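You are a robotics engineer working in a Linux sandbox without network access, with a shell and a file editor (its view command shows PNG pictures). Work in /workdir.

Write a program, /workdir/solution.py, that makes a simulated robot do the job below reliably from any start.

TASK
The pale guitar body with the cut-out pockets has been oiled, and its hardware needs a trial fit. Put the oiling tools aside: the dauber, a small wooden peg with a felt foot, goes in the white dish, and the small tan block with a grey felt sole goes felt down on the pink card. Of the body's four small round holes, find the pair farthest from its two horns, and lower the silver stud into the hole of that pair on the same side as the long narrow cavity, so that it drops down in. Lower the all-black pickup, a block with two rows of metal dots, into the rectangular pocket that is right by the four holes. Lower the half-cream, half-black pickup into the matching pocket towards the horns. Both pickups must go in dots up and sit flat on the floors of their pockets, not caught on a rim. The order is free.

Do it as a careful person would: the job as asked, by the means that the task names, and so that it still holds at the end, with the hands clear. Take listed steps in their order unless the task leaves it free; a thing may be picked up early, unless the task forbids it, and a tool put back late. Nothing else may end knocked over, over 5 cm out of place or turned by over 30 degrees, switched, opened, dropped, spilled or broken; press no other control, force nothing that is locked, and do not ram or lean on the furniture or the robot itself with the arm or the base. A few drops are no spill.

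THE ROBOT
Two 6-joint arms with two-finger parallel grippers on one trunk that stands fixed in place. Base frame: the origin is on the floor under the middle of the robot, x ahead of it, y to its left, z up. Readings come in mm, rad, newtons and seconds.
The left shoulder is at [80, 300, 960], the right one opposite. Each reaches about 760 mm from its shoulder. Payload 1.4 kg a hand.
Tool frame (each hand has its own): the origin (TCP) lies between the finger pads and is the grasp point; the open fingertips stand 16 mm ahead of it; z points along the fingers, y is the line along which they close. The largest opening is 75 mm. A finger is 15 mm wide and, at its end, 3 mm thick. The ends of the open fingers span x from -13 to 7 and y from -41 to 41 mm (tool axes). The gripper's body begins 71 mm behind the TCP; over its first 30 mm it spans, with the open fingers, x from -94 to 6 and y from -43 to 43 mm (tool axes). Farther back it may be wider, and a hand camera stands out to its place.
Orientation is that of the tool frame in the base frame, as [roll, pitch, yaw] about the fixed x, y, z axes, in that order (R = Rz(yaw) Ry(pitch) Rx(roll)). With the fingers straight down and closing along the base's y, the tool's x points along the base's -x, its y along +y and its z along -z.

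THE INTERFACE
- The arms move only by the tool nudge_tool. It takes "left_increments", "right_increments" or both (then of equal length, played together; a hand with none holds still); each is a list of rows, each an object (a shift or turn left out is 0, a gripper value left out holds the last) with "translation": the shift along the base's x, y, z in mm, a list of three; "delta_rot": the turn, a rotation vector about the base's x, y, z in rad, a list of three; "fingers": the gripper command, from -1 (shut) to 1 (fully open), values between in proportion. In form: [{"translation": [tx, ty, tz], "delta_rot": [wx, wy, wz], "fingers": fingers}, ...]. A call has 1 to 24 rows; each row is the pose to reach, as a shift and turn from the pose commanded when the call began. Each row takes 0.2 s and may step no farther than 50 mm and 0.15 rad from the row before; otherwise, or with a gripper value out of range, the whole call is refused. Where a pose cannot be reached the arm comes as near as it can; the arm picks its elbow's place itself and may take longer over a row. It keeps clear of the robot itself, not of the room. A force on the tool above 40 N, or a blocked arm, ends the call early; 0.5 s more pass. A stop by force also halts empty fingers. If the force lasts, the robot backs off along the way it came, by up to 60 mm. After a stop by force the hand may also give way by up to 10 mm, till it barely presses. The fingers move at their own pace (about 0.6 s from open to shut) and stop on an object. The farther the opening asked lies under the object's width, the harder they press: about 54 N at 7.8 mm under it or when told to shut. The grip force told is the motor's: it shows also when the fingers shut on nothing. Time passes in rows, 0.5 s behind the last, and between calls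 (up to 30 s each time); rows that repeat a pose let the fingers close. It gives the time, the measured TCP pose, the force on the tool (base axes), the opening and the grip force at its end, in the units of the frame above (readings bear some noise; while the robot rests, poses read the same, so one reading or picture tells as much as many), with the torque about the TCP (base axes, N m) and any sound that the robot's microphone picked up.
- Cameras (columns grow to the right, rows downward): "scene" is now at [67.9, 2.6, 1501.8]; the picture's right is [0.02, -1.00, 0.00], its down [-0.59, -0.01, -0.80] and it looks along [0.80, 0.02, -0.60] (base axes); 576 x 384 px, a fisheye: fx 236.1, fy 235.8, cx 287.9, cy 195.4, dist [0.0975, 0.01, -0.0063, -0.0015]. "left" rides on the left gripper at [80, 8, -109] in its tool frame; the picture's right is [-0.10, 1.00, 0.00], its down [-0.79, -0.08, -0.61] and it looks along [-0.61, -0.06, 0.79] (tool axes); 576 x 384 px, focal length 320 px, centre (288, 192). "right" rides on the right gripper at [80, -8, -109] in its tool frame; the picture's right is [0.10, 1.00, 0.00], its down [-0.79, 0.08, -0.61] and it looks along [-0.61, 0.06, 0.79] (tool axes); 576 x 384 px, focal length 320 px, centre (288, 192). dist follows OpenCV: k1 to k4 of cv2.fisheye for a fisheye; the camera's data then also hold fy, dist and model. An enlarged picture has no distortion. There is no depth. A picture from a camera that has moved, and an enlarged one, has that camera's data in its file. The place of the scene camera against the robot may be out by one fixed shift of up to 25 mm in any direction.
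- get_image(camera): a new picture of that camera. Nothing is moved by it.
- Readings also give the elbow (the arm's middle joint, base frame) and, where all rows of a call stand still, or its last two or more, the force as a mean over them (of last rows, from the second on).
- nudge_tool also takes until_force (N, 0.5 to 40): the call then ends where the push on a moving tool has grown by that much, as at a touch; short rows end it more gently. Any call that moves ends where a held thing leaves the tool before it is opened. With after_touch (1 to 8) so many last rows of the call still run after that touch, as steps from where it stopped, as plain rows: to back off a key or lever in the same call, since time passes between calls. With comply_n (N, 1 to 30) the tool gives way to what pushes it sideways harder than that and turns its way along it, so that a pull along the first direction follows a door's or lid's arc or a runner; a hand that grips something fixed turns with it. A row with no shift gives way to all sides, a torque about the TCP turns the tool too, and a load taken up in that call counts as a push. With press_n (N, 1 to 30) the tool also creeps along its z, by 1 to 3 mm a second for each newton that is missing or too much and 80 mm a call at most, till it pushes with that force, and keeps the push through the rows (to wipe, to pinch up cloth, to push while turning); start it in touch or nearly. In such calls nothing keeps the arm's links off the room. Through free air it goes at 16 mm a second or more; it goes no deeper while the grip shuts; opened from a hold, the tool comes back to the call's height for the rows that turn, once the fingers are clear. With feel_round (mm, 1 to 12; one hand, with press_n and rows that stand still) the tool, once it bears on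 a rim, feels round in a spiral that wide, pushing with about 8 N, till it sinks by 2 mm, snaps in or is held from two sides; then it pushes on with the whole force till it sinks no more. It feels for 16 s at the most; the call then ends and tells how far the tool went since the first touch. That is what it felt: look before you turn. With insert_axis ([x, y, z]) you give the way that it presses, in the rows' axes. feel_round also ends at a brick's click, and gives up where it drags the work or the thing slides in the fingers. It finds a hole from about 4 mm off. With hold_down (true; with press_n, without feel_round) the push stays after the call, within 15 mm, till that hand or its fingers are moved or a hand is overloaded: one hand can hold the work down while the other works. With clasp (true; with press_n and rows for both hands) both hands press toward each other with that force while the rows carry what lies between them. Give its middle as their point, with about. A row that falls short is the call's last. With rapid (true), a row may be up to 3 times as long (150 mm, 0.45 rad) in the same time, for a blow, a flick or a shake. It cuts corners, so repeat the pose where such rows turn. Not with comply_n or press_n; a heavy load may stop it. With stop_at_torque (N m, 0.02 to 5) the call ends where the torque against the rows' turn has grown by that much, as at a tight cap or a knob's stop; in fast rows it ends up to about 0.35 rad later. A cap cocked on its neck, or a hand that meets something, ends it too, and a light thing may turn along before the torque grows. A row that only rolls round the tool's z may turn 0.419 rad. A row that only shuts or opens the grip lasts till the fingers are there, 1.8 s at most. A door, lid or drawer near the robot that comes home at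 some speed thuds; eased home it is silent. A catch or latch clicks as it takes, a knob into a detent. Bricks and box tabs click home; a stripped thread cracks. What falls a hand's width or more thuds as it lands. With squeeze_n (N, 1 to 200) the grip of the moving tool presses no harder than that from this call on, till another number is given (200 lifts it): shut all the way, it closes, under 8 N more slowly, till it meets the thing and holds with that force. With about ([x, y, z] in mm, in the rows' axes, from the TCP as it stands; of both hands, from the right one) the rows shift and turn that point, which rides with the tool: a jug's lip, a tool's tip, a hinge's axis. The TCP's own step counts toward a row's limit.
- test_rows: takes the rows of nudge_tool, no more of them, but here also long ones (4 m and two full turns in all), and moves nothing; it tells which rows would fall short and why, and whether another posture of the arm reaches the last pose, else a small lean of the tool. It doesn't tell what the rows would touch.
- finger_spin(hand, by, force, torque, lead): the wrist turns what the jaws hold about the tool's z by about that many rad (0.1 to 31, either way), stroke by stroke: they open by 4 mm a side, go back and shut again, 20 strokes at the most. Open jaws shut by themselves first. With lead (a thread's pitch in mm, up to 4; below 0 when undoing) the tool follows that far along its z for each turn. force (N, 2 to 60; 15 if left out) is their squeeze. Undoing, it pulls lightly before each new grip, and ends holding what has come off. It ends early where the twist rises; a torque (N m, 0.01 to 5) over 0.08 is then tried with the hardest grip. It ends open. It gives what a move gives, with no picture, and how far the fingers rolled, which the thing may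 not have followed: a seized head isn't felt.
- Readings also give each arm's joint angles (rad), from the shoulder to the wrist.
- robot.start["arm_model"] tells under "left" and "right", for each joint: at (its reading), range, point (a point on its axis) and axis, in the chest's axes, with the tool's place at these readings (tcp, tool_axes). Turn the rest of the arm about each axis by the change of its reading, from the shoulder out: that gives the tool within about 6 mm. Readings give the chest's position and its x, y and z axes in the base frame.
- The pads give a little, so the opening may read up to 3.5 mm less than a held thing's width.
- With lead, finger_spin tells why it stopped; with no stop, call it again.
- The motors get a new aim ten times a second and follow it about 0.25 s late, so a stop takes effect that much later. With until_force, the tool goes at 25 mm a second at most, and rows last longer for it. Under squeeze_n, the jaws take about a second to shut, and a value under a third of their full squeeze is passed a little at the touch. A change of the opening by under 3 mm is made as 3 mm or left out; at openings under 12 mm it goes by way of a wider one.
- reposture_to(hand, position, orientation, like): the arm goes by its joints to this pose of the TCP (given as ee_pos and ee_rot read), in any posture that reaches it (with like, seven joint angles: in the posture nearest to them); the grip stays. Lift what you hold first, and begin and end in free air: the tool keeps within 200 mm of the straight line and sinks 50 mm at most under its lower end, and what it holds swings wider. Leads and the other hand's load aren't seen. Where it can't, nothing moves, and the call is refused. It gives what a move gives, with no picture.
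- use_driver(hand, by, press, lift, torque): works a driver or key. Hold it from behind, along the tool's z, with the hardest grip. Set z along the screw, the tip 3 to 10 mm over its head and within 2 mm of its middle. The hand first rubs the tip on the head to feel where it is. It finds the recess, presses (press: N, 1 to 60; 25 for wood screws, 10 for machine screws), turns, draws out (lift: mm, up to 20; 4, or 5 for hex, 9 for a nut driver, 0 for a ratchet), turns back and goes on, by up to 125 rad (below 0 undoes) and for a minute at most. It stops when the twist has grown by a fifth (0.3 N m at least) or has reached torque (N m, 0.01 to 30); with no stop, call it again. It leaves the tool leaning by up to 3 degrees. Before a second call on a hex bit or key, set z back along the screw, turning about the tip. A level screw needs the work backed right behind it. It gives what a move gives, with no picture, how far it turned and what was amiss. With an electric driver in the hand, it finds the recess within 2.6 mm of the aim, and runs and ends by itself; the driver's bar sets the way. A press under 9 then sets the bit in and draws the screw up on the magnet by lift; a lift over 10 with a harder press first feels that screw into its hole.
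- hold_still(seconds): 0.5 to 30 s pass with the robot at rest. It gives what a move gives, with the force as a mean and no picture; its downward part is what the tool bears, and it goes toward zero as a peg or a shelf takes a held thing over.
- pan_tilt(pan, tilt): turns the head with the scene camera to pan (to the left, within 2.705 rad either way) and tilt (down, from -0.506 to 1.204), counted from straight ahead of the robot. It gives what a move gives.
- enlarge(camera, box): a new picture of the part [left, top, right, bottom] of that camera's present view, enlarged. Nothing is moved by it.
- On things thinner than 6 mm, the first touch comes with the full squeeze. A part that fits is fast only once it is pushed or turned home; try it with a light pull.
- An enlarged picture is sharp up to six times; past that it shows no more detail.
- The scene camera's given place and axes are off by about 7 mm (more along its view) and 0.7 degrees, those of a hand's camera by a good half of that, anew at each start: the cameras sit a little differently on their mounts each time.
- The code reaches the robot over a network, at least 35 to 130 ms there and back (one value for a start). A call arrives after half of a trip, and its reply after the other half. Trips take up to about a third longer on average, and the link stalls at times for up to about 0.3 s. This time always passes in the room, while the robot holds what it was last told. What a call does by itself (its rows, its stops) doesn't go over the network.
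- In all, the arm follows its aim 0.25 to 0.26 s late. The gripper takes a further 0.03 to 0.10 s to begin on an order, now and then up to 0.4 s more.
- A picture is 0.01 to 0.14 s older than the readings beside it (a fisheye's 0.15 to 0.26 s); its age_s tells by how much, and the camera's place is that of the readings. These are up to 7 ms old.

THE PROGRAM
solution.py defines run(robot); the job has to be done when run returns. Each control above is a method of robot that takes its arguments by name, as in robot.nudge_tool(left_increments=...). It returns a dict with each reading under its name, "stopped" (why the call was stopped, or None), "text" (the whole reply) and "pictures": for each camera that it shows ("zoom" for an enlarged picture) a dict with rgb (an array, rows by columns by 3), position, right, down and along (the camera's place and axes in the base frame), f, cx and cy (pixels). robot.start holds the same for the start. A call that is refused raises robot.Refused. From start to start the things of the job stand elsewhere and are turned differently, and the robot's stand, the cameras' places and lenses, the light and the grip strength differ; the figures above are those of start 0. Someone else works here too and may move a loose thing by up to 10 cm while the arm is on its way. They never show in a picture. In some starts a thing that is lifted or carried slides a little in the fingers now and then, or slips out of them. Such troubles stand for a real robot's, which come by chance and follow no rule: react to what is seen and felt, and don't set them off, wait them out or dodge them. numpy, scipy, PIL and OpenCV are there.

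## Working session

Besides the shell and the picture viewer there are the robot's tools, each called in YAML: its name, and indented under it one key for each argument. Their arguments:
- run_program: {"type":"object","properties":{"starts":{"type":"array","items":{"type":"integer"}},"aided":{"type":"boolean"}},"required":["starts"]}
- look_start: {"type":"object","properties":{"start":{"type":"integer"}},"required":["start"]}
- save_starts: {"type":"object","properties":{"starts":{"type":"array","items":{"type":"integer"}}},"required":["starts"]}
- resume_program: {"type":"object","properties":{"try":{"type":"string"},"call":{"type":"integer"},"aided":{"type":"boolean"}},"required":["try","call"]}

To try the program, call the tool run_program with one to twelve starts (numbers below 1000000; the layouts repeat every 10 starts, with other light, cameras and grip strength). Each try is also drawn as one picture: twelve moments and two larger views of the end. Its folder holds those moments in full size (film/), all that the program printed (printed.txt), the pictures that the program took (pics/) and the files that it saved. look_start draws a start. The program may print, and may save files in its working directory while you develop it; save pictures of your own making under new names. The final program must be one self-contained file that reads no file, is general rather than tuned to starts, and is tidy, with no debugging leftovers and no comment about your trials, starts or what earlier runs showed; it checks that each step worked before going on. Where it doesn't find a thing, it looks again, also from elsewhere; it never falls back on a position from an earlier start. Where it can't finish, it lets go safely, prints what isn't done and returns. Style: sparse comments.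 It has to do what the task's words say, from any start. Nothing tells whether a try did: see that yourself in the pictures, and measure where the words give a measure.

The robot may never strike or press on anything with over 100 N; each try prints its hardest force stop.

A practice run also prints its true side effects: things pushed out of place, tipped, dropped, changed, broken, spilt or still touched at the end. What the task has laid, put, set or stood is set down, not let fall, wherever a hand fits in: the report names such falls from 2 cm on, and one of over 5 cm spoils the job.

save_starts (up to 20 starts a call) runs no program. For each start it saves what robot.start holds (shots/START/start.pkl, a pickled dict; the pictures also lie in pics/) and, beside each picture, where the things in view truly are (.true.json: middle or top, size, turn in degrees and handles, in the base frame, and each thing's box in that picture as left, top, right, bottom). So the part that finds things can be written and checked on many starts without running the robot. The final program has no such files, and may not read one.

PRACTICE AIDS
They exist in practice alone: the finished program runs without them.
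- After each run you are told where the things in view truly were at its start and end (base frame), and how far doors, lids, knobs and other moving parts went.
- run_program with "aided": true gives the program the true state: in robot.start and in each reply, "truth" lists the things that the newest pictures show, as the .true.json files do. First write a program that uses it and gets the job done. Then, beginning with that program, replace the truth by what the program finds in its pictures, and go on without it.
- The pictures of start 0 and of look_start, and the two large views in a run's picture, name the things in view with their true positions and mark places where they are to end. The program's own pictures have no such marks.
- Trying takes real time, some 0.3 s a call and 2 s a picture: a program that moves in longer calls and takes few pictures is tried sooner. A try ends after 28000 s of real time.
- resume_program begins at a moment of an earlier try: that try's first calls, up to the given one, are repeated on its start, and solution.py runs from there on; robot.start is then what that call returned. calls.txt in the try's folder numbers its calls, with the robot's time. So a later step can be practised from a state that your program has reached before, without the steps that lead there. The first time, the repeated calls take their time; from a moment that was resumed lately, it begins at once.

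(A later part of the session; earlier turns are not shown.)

```bash
cd /workdir; cat dev/parts/d_models.py dev/parts/e_arm.py
```

```text
# ---------------------------------------------------------------- the things of the job, each in its own frame

BENCH, TOP, FLOOR = 900.0, 942.0, 924.0  # heights of the bench, the guitar's top and its pickup pockets' floors
ANY, LIGHTER, DARKER = (0, 0, 0), (1, 0, 0), (-1, 0, 0)

# Edge of the guitar's top face in tenths of a millimetre; the horns point along -y, the long cavity lies at -x.
CONTOUR = np.array([pair.split(",") for pair in """
1004,-2159 1043,-2138 1079,-2111 1100,-2090 1136,-2043 1157,-2003 1179,-1948 1193,-1890 1203,-1816 1204,-1741
1198,-1667 1187,-1608 1156,-1493 1098,-1340 1001,-1122 980,-1066 959,-995 939,-893 931,-803 932,-744 942,-655 967,-554
998,-470 1029,-402 1086,-297 1231,-54 1319,102 1394,248 1438,342 1503,509 1540,622 1584,780 1609,882 1632,1014
1644,1117 1646,1207 1639,1311 1623,1399 1595,1499 1543,1623 1485,1727 1395,1846 1333,1910 1287,1948 1226,1991
1161,2028 1107,2054 1010,2090 909,2119 763,2146 644,2159 510,2168 331,2171 123,2167 -100,2169 -500,2155 -653,2138
-756,2123 -844,2104 -972,2066 -1056,2034 -1110,2009 -1163,1981 -1226,1941 -1274,1906 -1342,1847 -1394,1794 -1432,1748
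-1475,1687 -1535,1584 -1578,1489 -1602,1419 -1618,1361 -1639,1244 -1645,1169 -1646,1095 -1643,1020 -1630,902 -1604,770
-1555,598 -1495,446 -1421,299 -1337,159 -1278,72 -1127,-132 -1061,-231 -1025,-296 -993,-363 -978,-405 -962,-463
-955,-507 -953,-581 -958,-641 -967,-685 -997,-784 -1059,-936 -1079,-992 -1094,-1050 -1105,-1109 -1108,-1183
-1104,-1243 -1086,-1315 -1057,-1383 -1025,-1434 -985,-1478 -963,-1497 -912,-1529 -884,-1539 -830,-1450 -771,-1383
-725,-1345 -688,-1320 -647,-1301 -605,-1287 -531,-1277 -487,-1281 -443,-1291 -402,-1309 -366,-1335 -336,-1368
-314,-1407 -303,-1412 -301,-1397 -317,-1234 -328,-1223 -370,-1208 -383,-1200 -389,-1187 -402,-1128 -413,-1119
-442,-1111 -468,-1097 -528,-1092 -587,-1100 -615,-1109 -653,-1132 -721,-1190 -749,-1200 -808,-1208 -837,-1202
-893,-1182 -935,-1139 -950,-1114 -957,-1055 -953,-1025 -924,-957 -868,-909 -797,-885 -784,-878 -775,-866 -770,-852
-769,-345 -772,-301 -884,-8 -931,68 -942,78 -1034,127 -1053,150 -1141,450 -1157,474 -1213,525 -1227,550 -1246,607
-1232,740 -1233,770 -1319,1055 -1319,1070 -1308,1098 -1266,1160 -1244,1179 -1088,1230 -1058,1233 -1044,1229 -984,1185
-973,1174 -960,1148 -644,122 -633,94 -624,82 -611,75 -597,71 -567,69 -552,72 -526,85 -454,104 -445,116 -420,202
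-411,214 -398,221 -383,224 273,239 303,236 315,229 325,217 331,188 329,128 336,116 379,105 391,96 399,83 401,68 401,9
396,-20 385,-31 372,-37 342,-41 329,-49 323,-153 317,-166 305,-176 292,-181 262,-184 -423,-202 -498,-198 -572,-210
-585,-217 -595,-228 -602,-257 -604,-734 -598,-748 -588,-759 -575,-766 -441,-777 -292,-778 -39,-769 274,-767 304,-769
318,-774 329,-784 335,-798 339,-827 339,-872 346,-885 390,-893 404,-899 415,-909 421,-923 425,-952 424,-1012 420,-1026
411,-1038 398,-1045 383,-1048 353,-1048 343,-1057 340,-1146 327,-1173 315,-1182 300,-1185 241,-1182 226,-1186
224,-1201 228,-1305 228,-1663 231,-1678 247,-1680 306,-1676 351,-1677 454,-1690 512,-1705 568,-1725 662,-1771
723,-1814 768,-1853 808,-1897 853,-1956 883,-2008 907,-2062 925,-2119 933,-2163 946,-2171 961,-2173
""".split()], float) / 10
HOLES = np.array([[-47.0, 85.6], [34.4, 87.3], [-42.6, 41.5], [31.1, 49.3]])
HOLE_RADIUS = 4.9

# Seen edges of one finger in the tool's frame, with y counted outward from its pad.
FINGER = np.array([[5.99, 25.02, -53.7], [5.78, 7.59, -11.8], [5.62, 2.79, 15.63], [5.27, 0, 15.07], [-5.99, 0, 15.0],
                   [-26.58, 0.24, -9.74]])


def guitar_edges(step):
    rims = [closed(ring(HOLE_RADIUS, 0, hole)[::-1]) for hole in HOLES]
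    lines = [along(closed(np.c_[CONTOUR, np.zeros(len(CONTOUR))]), step)] + [along(rim, step / 2) for rim in rims]
    points, directions = (np.vstack(column) for column in zip(*lines))
    return points, -directions, np.tile(DARKER, (len(points), 1)).astype(float)


GUITAR_EDGES = guitar_edges(3.0)
BRIDGE_POCKET = pose((-4.8, 1.6, FLOOR - TOP), 1.0 * DEG * UP)
NECK_POCKET = pose((-3.3, -97.3, FLOOR - TOP), 0.7 * DEG * UP)
STUD_HOLE = pose((*HOLES[0], 916 - TOP))


def guitar_relief():
    """Heights over the guitar's own frame, a millimetre to the cell, with its origin at cell (250, 250)."""
    top = cv2.fillPoly(np.zeros((500, 500), np.uint8), [(CONTOUR[:, ::-1] + 250).round().astype(np.int32)], 1)
    body = cv2.morphologyEx(top, cv2.MORPH_CLOSE, cv2.getStructuringElement(cv2.MORPH_ELLIPSE, (61, 61)))
    relief = np.where(body, 911.0, BENCH)
    relief[208:284, 230:274] = relief[210:285, 131:174] = FLOOR
    relief[219:274, 72:162] = 911.0
    return np.where(top, TOP, relief).astype(np.float32)


RELIEF = guitar_relief()

# Tints against the bench's colour (logarithms of green, red over green, blue over green) and their spreads.
TINTS = {"orange": ((-0.6, 0.21, -0.46), (0.5, 0.09, 0.11)), "tan": ((-0.05, 0.08, -0.22), (0.25, 0.05, 0.07)),
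         "white": ((-0.15, -0.09, 0.06), (0.25, 0.035, 0.035)), "pink": ((-0.08, 0.2, 0.24), (0.4, 0.12, 0.08)),
         "black": ((-1.0, -0.11, 0.11), (0.6, 0.05, 0.05)), "cream": ((0.2, -0.08, -0.04), (0.25, 0.07, 0.045)),
         "chrome": ((-0.5, -0.09, 0.06), (0.7, 0.045, 0.045)), "steel": ((-0.5, -0.01, -0.01), (0.22, 0.06, 0.06))}
WOOD = (0.3, -0.3, -0.9)


class Thing:
    """period: the turn about its upright after which it looks the same (0 if round). probes: (points, tint, weight).

    grips: (heading in its own frame, width), taken at grip_height.
    """

    def __init__(self, name, shape, probes, period, foot, grips=(), grip_height=0.0):
        self.name, self.shape, self.probes, self.period, self.foot = name, shape, probes, period, foot
        self.grips, self.grip_height = grips, grip_height
        self.T = None


def pickup(name, half):
    dots = [(ring(2.4, 18.4, (9.93 * i, y), 10), ANY) for i in np.arange(6) - 2.5 for y in (-8.65, 8.65)]
    bobbins = [(slab(65.7, 16.7, 8.35, 15.8, 18.4, y), shade)
               for y, shade in ((-8.7, LIGHTER), (8.7, LIGHTER if half == "black" else ANY))]
    rows = [box((-27, -10, 10, 27), (4 * side, 13 * side), [18.4]) for side in (-1, 1)]
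    probes = [(rows[0], "black", 0.5), (rows[1], half, 0.5), (rounded(96, 66, 25, 18.4)[::2], "black", -1.3)]
    return Thing(name, Shape([(slab(66, 33.5, 6.8, 1.6, 15.8), LIGHTER)] + bobbins, dots), probes,
                 np.pi if half == "black" else 2 * np.pi, 12, ((0, 34), (np.pi / 2, 66)), 19.5)


def make_things():
    stud = Shape([(lathe((3.9, 0), (4.55, 1), (4.55, 24.9)), ANY), (lathe((3.2, 24.9), (3.2, 31.8)), ANY),
                  (lathe((6.45, 31.8), (6.45, 34.6), (3.7, 36.5)), ANY)])
    dauber = Shape([(lathe((13, 0), (13, 10)), ANY), (lathe((13, 10), (13, 17.7), (11.4, 20.5), (7.7, 25.7)), WOOD),
                    (lathe((7, 25.7), (8.95, 59.8), (5.2, 63.8)), WOOD)])
    block = Shape([(slab(60, 40, 1.5, 0, 6), ANY),
                   (np.vstack([slab(52.5, 31.5, 0.5, 6, 32), slab(59.2, 38.2, 3.2, 10, 28)]), WOOD)])
    dish = Shape([(lathe((26.4, 0), (36.8, 33), (36.8, 36.3)), ANY)], [(ring(34.2, 36.3), ANY)])
    card = Shape([(slab(127, 76, 0.5, 0.5, 1.8), (0, -0.8, 0.6))])
    return (
        Thing("dauber", dauber, [(box([0], [0], (22, 32, 42, 52, 62)), "orange", 1),
                                 (box([0], (-18, 18), (40, 60)), "orange", -1)], 0, 0, ((0, 17.5),), 53),
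        Thing("felt block", block, [(box((-22, 0, 22), (-12, 12), [32]), "tan", 1),
                                    (np.vstack([box((-38, 38), (-12, 12), [32]), box([0], (-28, 28), [32])]), "tan", -1)],
              np.pi, 12, ((0, 39), (np.pi / 2, 59)), 23),
        pickup("cream and black pickup", "cream"),
        pickup("black pickup", "black"),
        Thing("stud", stud, [(box([0], [0], (4, 9, 14, 19)), "steel", 0.5), (ring(3, 36, count=4), "chrome", 0.5),
                             (box([0], (-10, 10), (10, 20)), "steel", -0.4), (ring(11, 36, count=6), "chrome", -0.5)],
              0, 0, ((0, 13),), 33.2),
        Thing("white dish", dish, [(np.vstack([ring(12, 36, count=4), ring(27, 36, count=8)]), "white", 1),
                                   (ring(50, 36, count=8), "white", -1)], 0, 12),
        Thing("pink card", card, [(box((-55, 0, 55), (-30, 30), [2]), "pink", 1),
                                  (box((-75, 0, 75), (-50, 50), [2]), "pink", -1)], np.pi, 12))


# ---------------------------------------------------------------- the arms

PAD = np.array([-1.5, 0, 7.0])  # the middle of the pads' ends, where things are taken


def finger_edges(gap):
    points, directions = [], []
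    for side in (1, -1):
        line = FINGER * [1, side, 1] + [0, side * gap / 2, 0]
        for a, b, count in zip(line, line[1:], (12, 12, 2, 5, 12)):
            points.append(np.linspace(a + 0.15 * (b - a), b - 0.15 * (b - a), count))
            directions.append(np.tile(-side * unit(b - a), (count, 1)))
    points = np.vstack(points)
    return points, np.vstack(directions), np.tile(LIGHTER, (len(points), 1)).astype(float)


def hand_solids(gap):
    """The fingers and the gripper's body as convex solids in the tool's frame."""
    tip = np.vstack([FINGER[1:], [[-6, 2.8, 15.6], [-27, 6, -12], [6, 0, -12]]])
    root = np.vstack([FINGER[[0, 1, 5]], [[6, 0, -12], [6, 0, -71], [6, 25, -71], [-60, 0, -71], [-60, 25, -71]]])
    fingers = [part * [1, side, 1] + [0, side * gap / 2, 0] for side in (1, -1) for part in (tip, root)]
    return fingers + [box((-94, 6), (-43, 43), (-101, -71))]


class Arm:
    """One arm. The world's frame is the one the head camera sees; the arm learns how its readings differ from it."""

    UPPER, FORE, WRIST = 264.0, 252.2, 74.0
    WRIST_CENTRE = np.array([-43.6, 0, -166.5])
    # Errors: the base's twist, joints two to five, droop with reach, the tool's twist, and a twist that holds nearby.
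    PRIOR = spread([15, 15, 4], np.array([0.3, 0.3, 1.0]) * DEG, np.array([0.4, 0.5, 0.8, 0.8, 0.2]) * DEG,
                   [4] * 3, [3 * DEG] * 3, [2] * 3, [0.3 * DEG] * 3)
    BANDS = np.array([5, 10, 7, 6, 5, 4.5]) / 1000  # how far each joint trails its aim through friction and play
    PLAY = 0.0025  # the first joint's share of that which its reading does not show

    def __init__(self, robot, side):
        self.robot, self.side, self.state = robot, side, robot.start
        self.sign = 1 if side == "left" else -1
        self.shoulder = np.array([60.0, 300.0 * self.sign, 960.0])
        self.lens = View(robot.start["pictures"][side])
        self.told_mount = self.mount = inv(self.reading) @ self.lens.told
        self.error, self.cov = np.zeros(len(self.PRIOR)), self.PRIOR.copy()
        self.last_look = self.reading
        self.slack, self.play = np.zeros(6), 0.0
        self.calibrated = False
        self.held = self.hold = None

    @property
    def reading(self):
        axes = Rotation.from_euler("xyz", self.state[self.side + "_ee_rot"]).as_matrix()
        return pose(self.state[self.side + "_ee_pos"], axes)

    @property
    def gap(self):
        return self.state[self.side + "_finger_gap"]

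    @property
    def tool(self):
        return self.corrected(self.reading)

    def azimuth(self, point):
        return bearing(point[:2] - self.shoulder[:2])

    def posture(self, reading):
        """Places and axes of the joints, and how much room the tightest of them has left (rad)."""
        centre = apply(reading, self.WRIST_CENTRE)
        azimuth = self.azimuth(centre)
        out, across = np.array([np.cos(azimuth), np.sin(azimuth), 0]), np.array([-np.sin(azimuth), np.cos(azimuth), 0])
        fingers = reading[:3, 2]
        link = unit(fingers - (fingers @ across) * across)
        shoulder, wrist = self.shoulder + 20 * out, centre - self.WRIST * link
        span = np.linalg.norm(wrist - shoulder)
        straight = (span ** 2 - self.UPPER ** 2 - self.FORE ** 2) / (2 * self.UPPER * self.FORE)
        bend = np.arccos(np.clip(straight, -1, 1))
        upper = np.arctan2((wrist - shoulder) @ out, wrist[2] - shoulder[2]) - bend * self.FORE / (self.UPPER + self.FORE)
        elbow = shoulder + self.UPPER * (np.sin(upper) * out + np.cos(upper) * UP)
        pitch = wrap(np.arctan2(link @ out, link[2]) - upper - bend) - 0.24
        hinge = np.cross(across, link)
        roll = np.arctan2(hinge @ reading[:3, 1], hinge @ reading[:3, 0])
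        room = min(bend - 0.25 - 5 * max(straight - 1, 0), 2.7 - bend, 4 * (1.51 - abs(pitch)), 2.0 - abs(roll),
                   1.35 - abs(np.arcsin(fingers @ across)), 2 * (upper + 0.6))
        return [(shoulder - 20 * out, UP), (shoulder, across), (elbow, across), (wrist, across), (centre, hinge),
                (centre, fingers)], room

    def screws(self, reading):
        """The tool's twist for a unit turn of each joint, a row to the joint."""
        return np.array([np.r_[np.cross(axis, reading[:3, 3] - point), axis] for point, axis in self.posture(reading)[0]])

    def nearness(self, reading):
        twist = twist_between(self.last_look, reading)
        return np.exp(-(np.linalg.norm(twist[:3]) + 150 * np.linalg.norm(twist[3:])) / 250)

    def arrive(self, reading):
        """Lets the error that held near the last look fade on the way to this one."""
        fade = np.r_[np.ones(17), np.full(6, min(self.nearness(reading), 0.99))]
        self.error = fade * self.error
        self.cov = np.outer(fade, fade) * self.cov + (1 - fade ** 2) * self.PRIOR
        if self.nearness(reading) < 0.999:
            loose = self.screws(reading) * np.array([[1.2], [0.3], [0.3], [0.5], [2.5], [2.5]]) / 1000
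            self.cov[17:, 17:] += loose.T @ loose
        self.last_look = reading

    def corrector(self, reading):
        """The tool's pose in the world at this reading, as a function of the errors."""
        screws, near = self.screws(reading), self.nearness(reading)
        droop = screws[1] * (np.linalg.norm(reading[:2, 3] - self.shoulder[:2]) - 500) / 100

        def corrected(error):
            base = nudged(pose(self.shoulder), error[:6]) @ pose(-self.shoulder)
            twist = np.r_[self.play, error[6:10], 0] @ screws + error[10] * droop + near * error[17:]
            return base @ nudged(reading, twist) @ pose(error[11:14], error[14:17])
        return corrected

    def corrected(self, reading):
        return self.corrector(reading)(self.error)

    def reading_for(self, T):
        reading = T
        for _ in range(3):
            reading = reading @ inv(self.corrected(reading)) @ T
        return reading

    def room(self, T):
        base = nudged(pose(self.shoulder), self.error[:6]) @ pose(-self.shoulder)
        return self.posture(inv(base) @ T @ inv(pose(self.error[11:14], self.error[14:17])))[1]

    def eased(self, T):
        """T with the fingers tilted outward as far as it takes to be in reach."""
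        azimuth = self.azimuth(T[:3, 3])
        tilts = [nudged(T, np.r_[0, 0, 0, np.sin(azimuth), -np.cos(azimuth), 0] * k * DEG) for k in range(25)]
        return max(tilts, key=lambda tilted: min(self.room(tilted), 0.2))

    def body(self, gap):
        """Points on the fingers, the gripper and the camera, in the tool's frame."""
        camera = apply(self.mount, box((-13, 0, 13), (-13, 13), (-28, -14, 0)))
        lines = [FINGER * [1, side, 1] + [0, side * gap / 2, 0] for side in (1, -1)]
        lines += [box([6], [side * gap / 2], (15, -71)) for side in (1, -1)]
        return np.vstack([camera, *hand_solids(gap), *(along(line, 5)[0] for line in lines)])

    def send(self, poses, gap=None):
        """Plays readings to be reached as steps from the present one, and takes up each joint's slack on the way."""
        start, slack, rows = self.reading, self.slack, []
        taken_up = slack @ self.screws(start)
        for before, T in zip([start] + poses, poses):
            screws = self.screws(T)
            limit = np.maximum(self.BANDS, np.abs(slack))
            slack = np.clip(slack + 4 * np.linalg.solve(screws.T, twist_between(before, T)), -limit, limit)
            twist = twist_between(start, nudged(T, slack @ screws - taken_up))
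            rows.append({"translation": twist[:3].tolist(), "delta_rot": twist[3:].tolist()})
            if gap is not None:
                rows[-1]["fingers"] = float(np.clip(gap / 37.5 - 1, -1, 1))
        turned = self.state[self.side + "_joint angles"][0]
        self.state = self.robot.nudge_tool(**{self.side + "_increments": rows})
        play = np.clip(self.play + turned - self.state[self.side + "_joint angles"][0], -self.PLAY, self.PLAY)
        miss = twist_between(poses[-1], self.reading) + (play - self.play) * screws[0]
        doubt = spread(0.5 * self.BANDS) @ screws
        slack = slack - 0.7 * doubt @ np.linalg.solve(screws.T @ doubt + spread([0.7] * 3, [0.002] * 3), miss)
        self.slack, self.play = np.clip(slack, -1.2 * self.BANDS, 1.2 * self.BANDS), play
        if self.state["stopped"]:
            raise Failed(f"the {self.side} arm was stopped: {self.state['stopped']}")

    def path(self, start, goal, step):
        """Readings between two, along an arc round the shoulder."""
        swing = wrap(self.azimuth(goal[:3, 3]) - self.azimuth(start[:3, 3]))

        def swung(T, angle):
            return pose(self.shoulder, angle * UP) @ pose(-self.shoulder) @ T
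        twist = twist_between(start, swung(goal, -swing))
        radius = max(np.linalg.norm(T[:2, 3] - self.shoulder[:2]) for T in (start, goal))
        length = np.hypot(np.linalg.norm(twist[:3]), radius * swing)
        count = int(max(length / step, (np.linalg.norm(twist[3:]) + abs(swing)) / 0.085)) + 1
        return [swung(nudged(start, s * twist), s * swing) for s in np.arange(1, count + 1) / count]

    def travel(self, *goals, step=25, gap=None):
        poses = [self.reading]
        for goal in goals:
            poses += self.path(poses[-1], goal, step)
        for first in range(1, len(poses), 24):
            shift = twist_between(poses[first - 1], self.reading)
            self.send([nudged(T, shift) for T in poses[first:first + 24]], gap)

    def move(self, *goals, **options):
        self.travel(*map(self.reading_for, goals), **options)

    def settle(self, goal, across=1.0, height=1.5, angle=0.8 * DEG, tries=5):
        for _ in range(tries):
            miss = twist_between(self.tool, goal)
            if np.linalg.norm(miss[:2]) < across and abs(miss[2]) < height and np.linalg.norm(miss[3:]) < angle:
                return True
            self.move(nudged(self.tool, 0.8 * miss), step=8)
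        return False

    def set_gap(self, gap):
        self.send([self.reading] * 2, gap)

    def park(self):
        self.travel(pose((300, 560 * self.sign, 1100), hand_axes(48 * DEG * self.sign, 35 * DEG)))
```

```bash
cd /workdir; cat dev/parts/f_world.py
```

```text
# ---------------------------------------------------------------- what stands where

class World:
    """The bench as the head camera and the hand cameras see it."""

    CORNER, CELLS = np.array([320.0, -740.0]), (300, 740)  # the mapped area, 2 mm to the cell

    def __init__(self, robot):
        self.robot = robot
        self.things = make_things()
        self.guitar = self.lens = self.plan = None
        self.eye_error = np.eye(4)
        cells = np.indices(self.CELLS).transpose(1, 2, 0)
        self.grid = np.dstack([self.CORNER + 2.0 * cells, np.full(self.CELLS, BENCH)])

    def ground(self, points):
        cell = np.clip(apply(inv(self.guitar), points)[..., :2] + 250.5, 0, 499).astype(int)
        return RELIEF[cell[..., 0], cell[..., 1]]

    def heights(self, margin, but=None):
        """Height map of the guitar and the known things, widened by the margin."""
        heights = self.ground(self.grid)
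        for thing in self.things:
            if thing.T is not None and thing is not but:
                points = apply(thing.T, thing.shape.points)
                corners = ((points[:, :2] - self.CORNER)[:, ::-1] / 2).round().astype(np.int32)
                patch = cv2.fillConvexPoly(np.zeros_like(heights), cv2.convexHull(corners), points[:, 2].max())
                heights = np.maximum(heights, patch)
        return widened(heights, margin / 2)

    def cell(self, points):
        cell = np.clip((points[..., :2] - self.CORNER) / 2 + 0.5, 0, np.array(self.CELLS) - 1).astype(int)
        return cell[..., 0], cell[..., 1]

    def clearance(self, heights, points):
        return (points[..., 2] - heights[self.cell(points)]).min()

    def support(self, thing, T):
        return self.ground(ring(thing.foot, 0, T[:2, 3], 12)).max()

    def guitar_model(self, view, T):
        tall = [apply(thing.T, thing.shape.points) for thing in self.things if thing.T is not None]
        hidden = view.cover([apply(T @ inv(self.guitar), points) for points in tall if points[:, 2].max() > TOP + 3])
        return Edges(view, T, *GUITAR_EDGES, hidden)

    def model(self, thing, near):
        """A thing's edges, less those that the guitar or other things hide while it stands near that pose."""
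        def edges(view, T):
            points, directions, shades = thing.shape.outline(view, T)
            camera = T @ inv(near)
            eye, at = inv(camera)[:3, 3], apply(near, points)
            rays = at[:, None] + unit(eye - at)[:, None] * np.arange(5.0, 120, 4)[:, None]
            seen = (self.ground(rays) < rays[..., 2] + 1).all(1)
            distance = np.linalg.norm((near[:3, 3] - eye)[:2])
            before = [apply(camera @ other.T, other.shape.points) for other in self.things
                      if other.T is not None and other is not thing and other.grips
                      and (np.linalg.norm((other.T[:3, 3] - eye)[:2]) < distance - 15 or other.T[2, 3] > near[2, 3] + 1)]
            return Edges(view, T, points[seen], directions[seen], shades[seen], view.cover(before))
        return edges

    # ---- head camera

    def aim_head(self, pan=0.0, tilt=0.8):
        self.robot.pan_tilt(pan=pan, tilt=tilt)
        self.lens = self.robot.get_image(camera="scene")["pictures"]["scene"]

    def head_view(self, centre, reach):
        """Enlarged picture of the head camera round a point."""
        lens = self.lens
        eye = View(lens).told @ self.eye_error
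        seen = apply(inv(eye), centre)
        K = np.array([[lens["f"], 0, lens["cx"]], [0, lens["fy"], lens["cy"]], [0, 0, 1]])
        middle = cv2.fisheye.distortPoints((seen[:2] / seen[2]).reshape(1, 1, 2), K, np.array(lens["dist"]))[0, 0]
        half = max(1.05 * lens["f"] * reach / np.linalg.norm(seen), 36)
        middle = np.clip(middle, half, np.array(lens["rgb"].shape[1::-1]) - half)
        reply = self.robot.enlarge(camera="scene", box=[int(v) for v in np.r_[middle - half, middle + half]])
        return View(reply["pictures"]["zoom"])

    def take_tiles(self):
        return [self.head_view(np.array([580.0, y, BENCH]), 270) for y in (-150, 150, -480, 480)]

    def plan_view(self, tiles):
        """The tiles joined into one picture that looks straight down, a millimetre of bench to the pixel."""
        eye = tiles[0].told @ self.eye_error
        rows, columns = np.indices((2 * self.CELLS[0] + 60, 2 * self.CELLS[1]))
        points = np.dstack([self.CORNER[0] + rows, self.CORNER[1] + columns, np.full(rows.shape, BENCH)])
        seen = apply(inv(eye), points)
        total, weights = 0, 1e-6
        for tile in tiles:
            pixels = tile.pixels(seen)
            weight = np.clip(np.minimum(pixels, tile.size - 1 - pixels).min(-1), 0, None)[..., None] ** 4
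            total, weights = total + weight * tile.sample(tile.rgb, pixels), weights + weight
        cy, cx = eye[:2, 3] - self.CORNER + 0.5
        view = View({"rgb": total / weights + 0.5, "f": eye[2, 3] - BENCH, "cx": cx, "cy": cy, "position": eye[:3, 3],
                     "right": [0, 1, 0], "down": [1, 0, 0], "along": [0, 0, -1]})
        logs = np.log(cv2.GaussianBlur(view.rgb.astype(np.float32), (0, 0), 0.8) + 8)
        tint = np.dstack([logs[..., 1], logs[..., 0] - logs[..., 1], logs[..., 2] - logs[..., 1]])
        view.tint = tint - np.median(tint[140:420:4, 140:-140:4], (0, 1))
        return view

    def match_guitar(self, plan):
        """Rough pose of the guitar, from sliding and turning its outline over the plan view."""
        cells = self.grid[::2, ::2] + [0, 0, TOP - BENCH]
        light = plan.sample(cv2.GaussianBlur(plan.tint[..., 0], (0, 0), 4), plan.pixels(apply(inv(plan.told), cells)))
        slope = np.dstack(np.gradient(light))
        slope = cv2.GaussianBlur(slope / (np.linalg.norm(slope, axis=2, keepdims=True) + 0.03), (0, 0), 1.2)
        slope = np.pad(slope, ((60, 60), (60, 60), (0, 0)))
        matches = []
        for yaw in np.arange(0, 360, 4) * DEG:
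            points, directions = (part @ turn(yaw * UP).T for part in GUITAR_EDGES[:2])
            pattern = np.zeros((121, 121, 2), np.float32)
            np.add.at(pattern, tuple((points[:, :2].T / 4 + 60.5).astype(int)), np.cross(directions, UP)[:, :2])
            merit = cv2.matchTemplate(slope, pattern, cv2.TM_CCORR)
            matches.append((merit.max(), pose(cells[np.unravel_index(merit.argmax(), merit.shape)], yaw * UP)))
        return max(matches, key=lambda match: match[0])[1]

    def survey(self):
        """Looks over the whole bench. The guitar, level and of known size, also corrects the camera's place."""
        tiles = self.take_tiles()
        if self.guitar is None:
            self.guitar = self.match_guitar(self.plan_view(tiles))
            prior = spread([20] * 3, [0.7 * DEG] * 3, [3, 3, 0.01, 1e-5, 1e-5, 5 * DEG])
        else:
            prior = spread([0.3] * 3, [0.02 * DEG] * 3, [10, 10, 0.01, 1e-5, 1e-5, 3 * DEG])
        eye = tiles[0].told @ self.eye_error
        found = fit(tiles[:2], self.guitar_model, lambda x: inv(nudged(eye, x[:6])) @ nudged(self.guitar, x[6:]), prior,
                    [14, 14, 10, 10, 8, 6, 4, 3, 2])
        if found.share < 0.7:
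            self.guitar = None
            raise Failed("the guitar body is not to be seen")
        self.eye_error = inv(tiles[0].told) @ nudged(eye, found.x[:6])
        self.guitar = nudged(self.guitar, found.x[6:])
        self.plan = self.plan_view(tiles)

    def candidates(self, thing, count):
        """Poses at which the plan view has the thing's colours, the likeliest first."""
        plan, step = self.plan, 1 if thing.foot < 10 else 2
        likeness = {tint: np.exp(-0.5 * (((plan.tint - np.float32(TINTS[tint][0])) / np.float32(TINTS[tint][1])) ** 2).sum(2))
                    for _, tint, _ in thing.probes}
        spots = np.dstack([self.grid[..., :2], widened(self.ground(self.grid), thing.foot / 2)])[::step, ::step]
        seen = apply(inv(plan.told), spots).astype(np.float32)
        turns = [turn(yaw * UP) for yaw in np.arange(0, max(thing.period, DEG), 15 * DEG)]
        merit = np.zeros((len(turns), *spots.shape[:2]), np.float32)
        for (k, R), (points, tint, weight) in itertools.product(enumerate(turns), thing.probes):
            for offset in np.float32(points @ R.T @ plan.told[:3, :3]):
                merit[k] += weight / len(points) * plan.sample(likeness[tint], plan.pixels(seen + offset))
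        best, found = merit.max(0), []
        for _ in range(count):
            at = np.unravel_index(best.argmax(), best.shape)
            found.append((best[at], pose(spots[at], turns[merit[(slice(None), *at)].argmax()])))
            best[np.linalg.norm(spots[..., :2] - spots[at][:2], axis=2) < 20] = -1
        return found

    def refine(self, thing, T, view, eye, reach=6):
        """The thing's pose on its support near T, and the share of its edges that the view shows there."""
        scale = view.f / np.linalg.norm(T[:3, 3] - eye[:3, 3])
        prior = spread([reach, reach, 0.1], [1e-4, 1e-4, 8 * DEG if thing.period else 1e-4])
        found = fit([view], self.model(thing, T), lambda x: inv(eye) @ nudged(T, x), prior, [6, 6, 4, 4, 3, 2],
                    (int(reach * scale) + 2, 2))
        return nudged(T, found.x), found.share * (found.hits > 12)

    def inspect(self, thing, T):
        view = self.head_view(T[:3, 3], 90)
        return self.refine(thing, T, view, view.told @ self.eye_error)

    def search(self, thing):
        thing.T = None
        rated = []
        for merit, T in self.candidates(thing, 5):
            T, share = self.refine(thing, T, self.plan, self.plan.told)
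            if merit > 0.2 and share > 0.4:
                rated.append((merit + 2 * share, T))
        best = max((rating for rating, _ in rated), default=0)
        seen = [self.inspect(thing, T) for rating, T in rated if rating > best - 0.3]
        T, share = max(seen, key=lambda entry: entry[1], default=(None, 0))
        thing.T = T if share > 0.6 else None
        return thing.T is not None

    def locate(self, thing):
        """Finds a thing where it was, else anywhere on the bench, else with the head turned to either side."""
        if thing.T is not None:
            T, share = self.inspect(thing, thing.T)
            if share > 0.7:
                thing.T = T
                return
        for pan in (0.0, 0.25, -0.25):
            if pan:
                self.aim_head(pan)
            self.survey()
            found = self.search(thing)
            if pan:
                self.aim_head()
            if found:
                return
        raise Failed(f"the {thing.name} is not to be seen")

    # ---- hand cameras

    def hand_view(self, arm, points=None):
        """A picture of the hand's camera, enlarged round the points if there are any."""
        if points is None:
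            view = View(self.robot.get_image(camera=arm.side)["pictures"][arm.side])
        else:
            pixels = arm.lens.pixels(apply(inv(arm.tool @ arm.mount), points))
            low, high = pixels.min(0), pixels.max(0)
            half = arm.lens.size / 2 * np.clip(((high - low + 36) / arm.lens.size).max(), 0.2, 1)
            middle = np.clip((low + high) / 2, half, arm.lens.size - half)
            reply = self.robot.enlarge(camera=arm.side, box=[int(v) for v in np.r_[middle - half, middle + half]])
            view = View(reply["pictures"]["zoom"])
        view.hidden = view.cover([apply(inv(arm.mount), solid) for solid in hand_solids(arm.gap)], int(view.f / 120))
        return view

    def sight(self, arm, views, model, T, prior, reach, rolls=(0,)):
        """Fits a model standing near T together with the arm's errors. Returns its pose, or None if it isn't there."""
        reading = views[0].told @ inv(arm.told_mount)
        arm.arrive(reading)
        corrected, n = arm.corrector(reading), len(arm.error)
        starts = [np.r_[np.zeros(14), roll * arm.mount[:3, 2], np.zeros(n - 11)] for roll in rolls]
        reaches = [12, 12, 8] * (len(rolls) > 1) + [8, 8, 6, 4, 4, 3, 2]
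        found = max((fit(views, model, lambda x: inv(corrected(arm.error + x[:n]) @ arm.mount) @ nudged(T, x[n:]),
                         block_diag(arm.cov, prior), reaches, (reach, 3), start) for start in starts),
                    key=lambda result: result.hits)
        if found.share < 0.55 or found.hits < 25:
            return None
        arm.error, arm.cov = arm.error + found.x[:n], found.cov[:n, :n]
        return nudged(T, found.x[n:])

    def sight_guitar(self, arm, views, reach=18, rolls=(0,)):
        prior = spread([0.2] * 3, [0.05 * DEG] * 3)
        return self.sight(arm, views, self.guitar_model, self.guitar, prior, reach, rolls) is not None

    def sight_thing(self, arm, thing, view, reach):
        prior = spread([reach / 2, reach / 2, 0.5], [0.2 * DEG, 0.2 * DEG, 6 * DEG if thing.period else 1e-4])
        distance = np.linalg.norm(thing.T[:3, 3] - (arm.tool @ arm.mount)[:3, 3])
        T = self.sight(arm, [view], self.model(thing, thing.T), thing.T, prior, int(reach * view.f / distance))
        if T is None:
            raise Failed(f"the {thing.name} is not where it was")
        thing.T = pose([*T[:2, 3], thing.T[2, 3]], turn_between(thing.T, T)[2] * UP) @ pose(rot=thing.T[:3, :3])

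    def sight_held(self, arm, view):
        """Measures how the thing lies in the fingers: between the pads it can only slide and swing."""
        thing = arm.held
        prior = spread([3, 0.5, 3], np.array([0.7, 4, 0.7]) * DEG)
        pivot = pose(PAD)
        own = inv(pivot) @ arm.hold
        found = fit([view], self.model(thing, arm.tool @ arm.hold), lambda x: inv(arm.mount) @ nudged(pivot, x) @ own,
                    prior, [10, 10, 8, 6, 4, 4, 3, 2], (int(8 * view.f / 140), 3))
        if found.share < 0.5 or found.hits < 25:
            raise Failed(f"the {thing.name} does not lie in the fingers as it should")
        arm.hold = nudged(pivot, found.x) @ own
        thing.T = arm.tool @ arm.hold

    def calibrate(self, arm):
        """Finds the hand's camera against its own fingers, then the arm's errors against the guitar."""
        offset = self.guitar[:3, 3] - arm.shoulder
        at = arm.shoulder + unit(offset * [1, 1, 0]) * min(np.linalg.norm(offset[:2]) - 150, 470)
        for height in (110, 80, 140):
            arm.move(arm.eased(pose([*at[:2], TOP + height], hand_axes(arm.azimuth(at), 25 * DEG))), gap=75)
            view = self.hand_view(arm)
            hidden, view.hidden = view.hidden, np.zeros_like(view.hidden)
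            edges = finger_edges(arm.gap)
            found = fit([view], lambda v, T: Edges(v, T, *edges), lambda x: inv(nudged(arm.told_mount, x)),
                        spread([5] * 3, [0.4 * DEG] * 3), [20, 20, 14, 10, 8, 6, 4, 3, 2], (20, 2))
            if found.share > 0.6:
                arm.mount, view.hidden = nudged(arm.told_mount, found.x), hidden
                if self.sight_guitar(arm, [view], 66, np.arange(-2, 3) * 3 * DEG):
                    arm.calibrated = True
                    return
        raise Failed(f"the {arm.side} hand's camera does not find its bearings")
```

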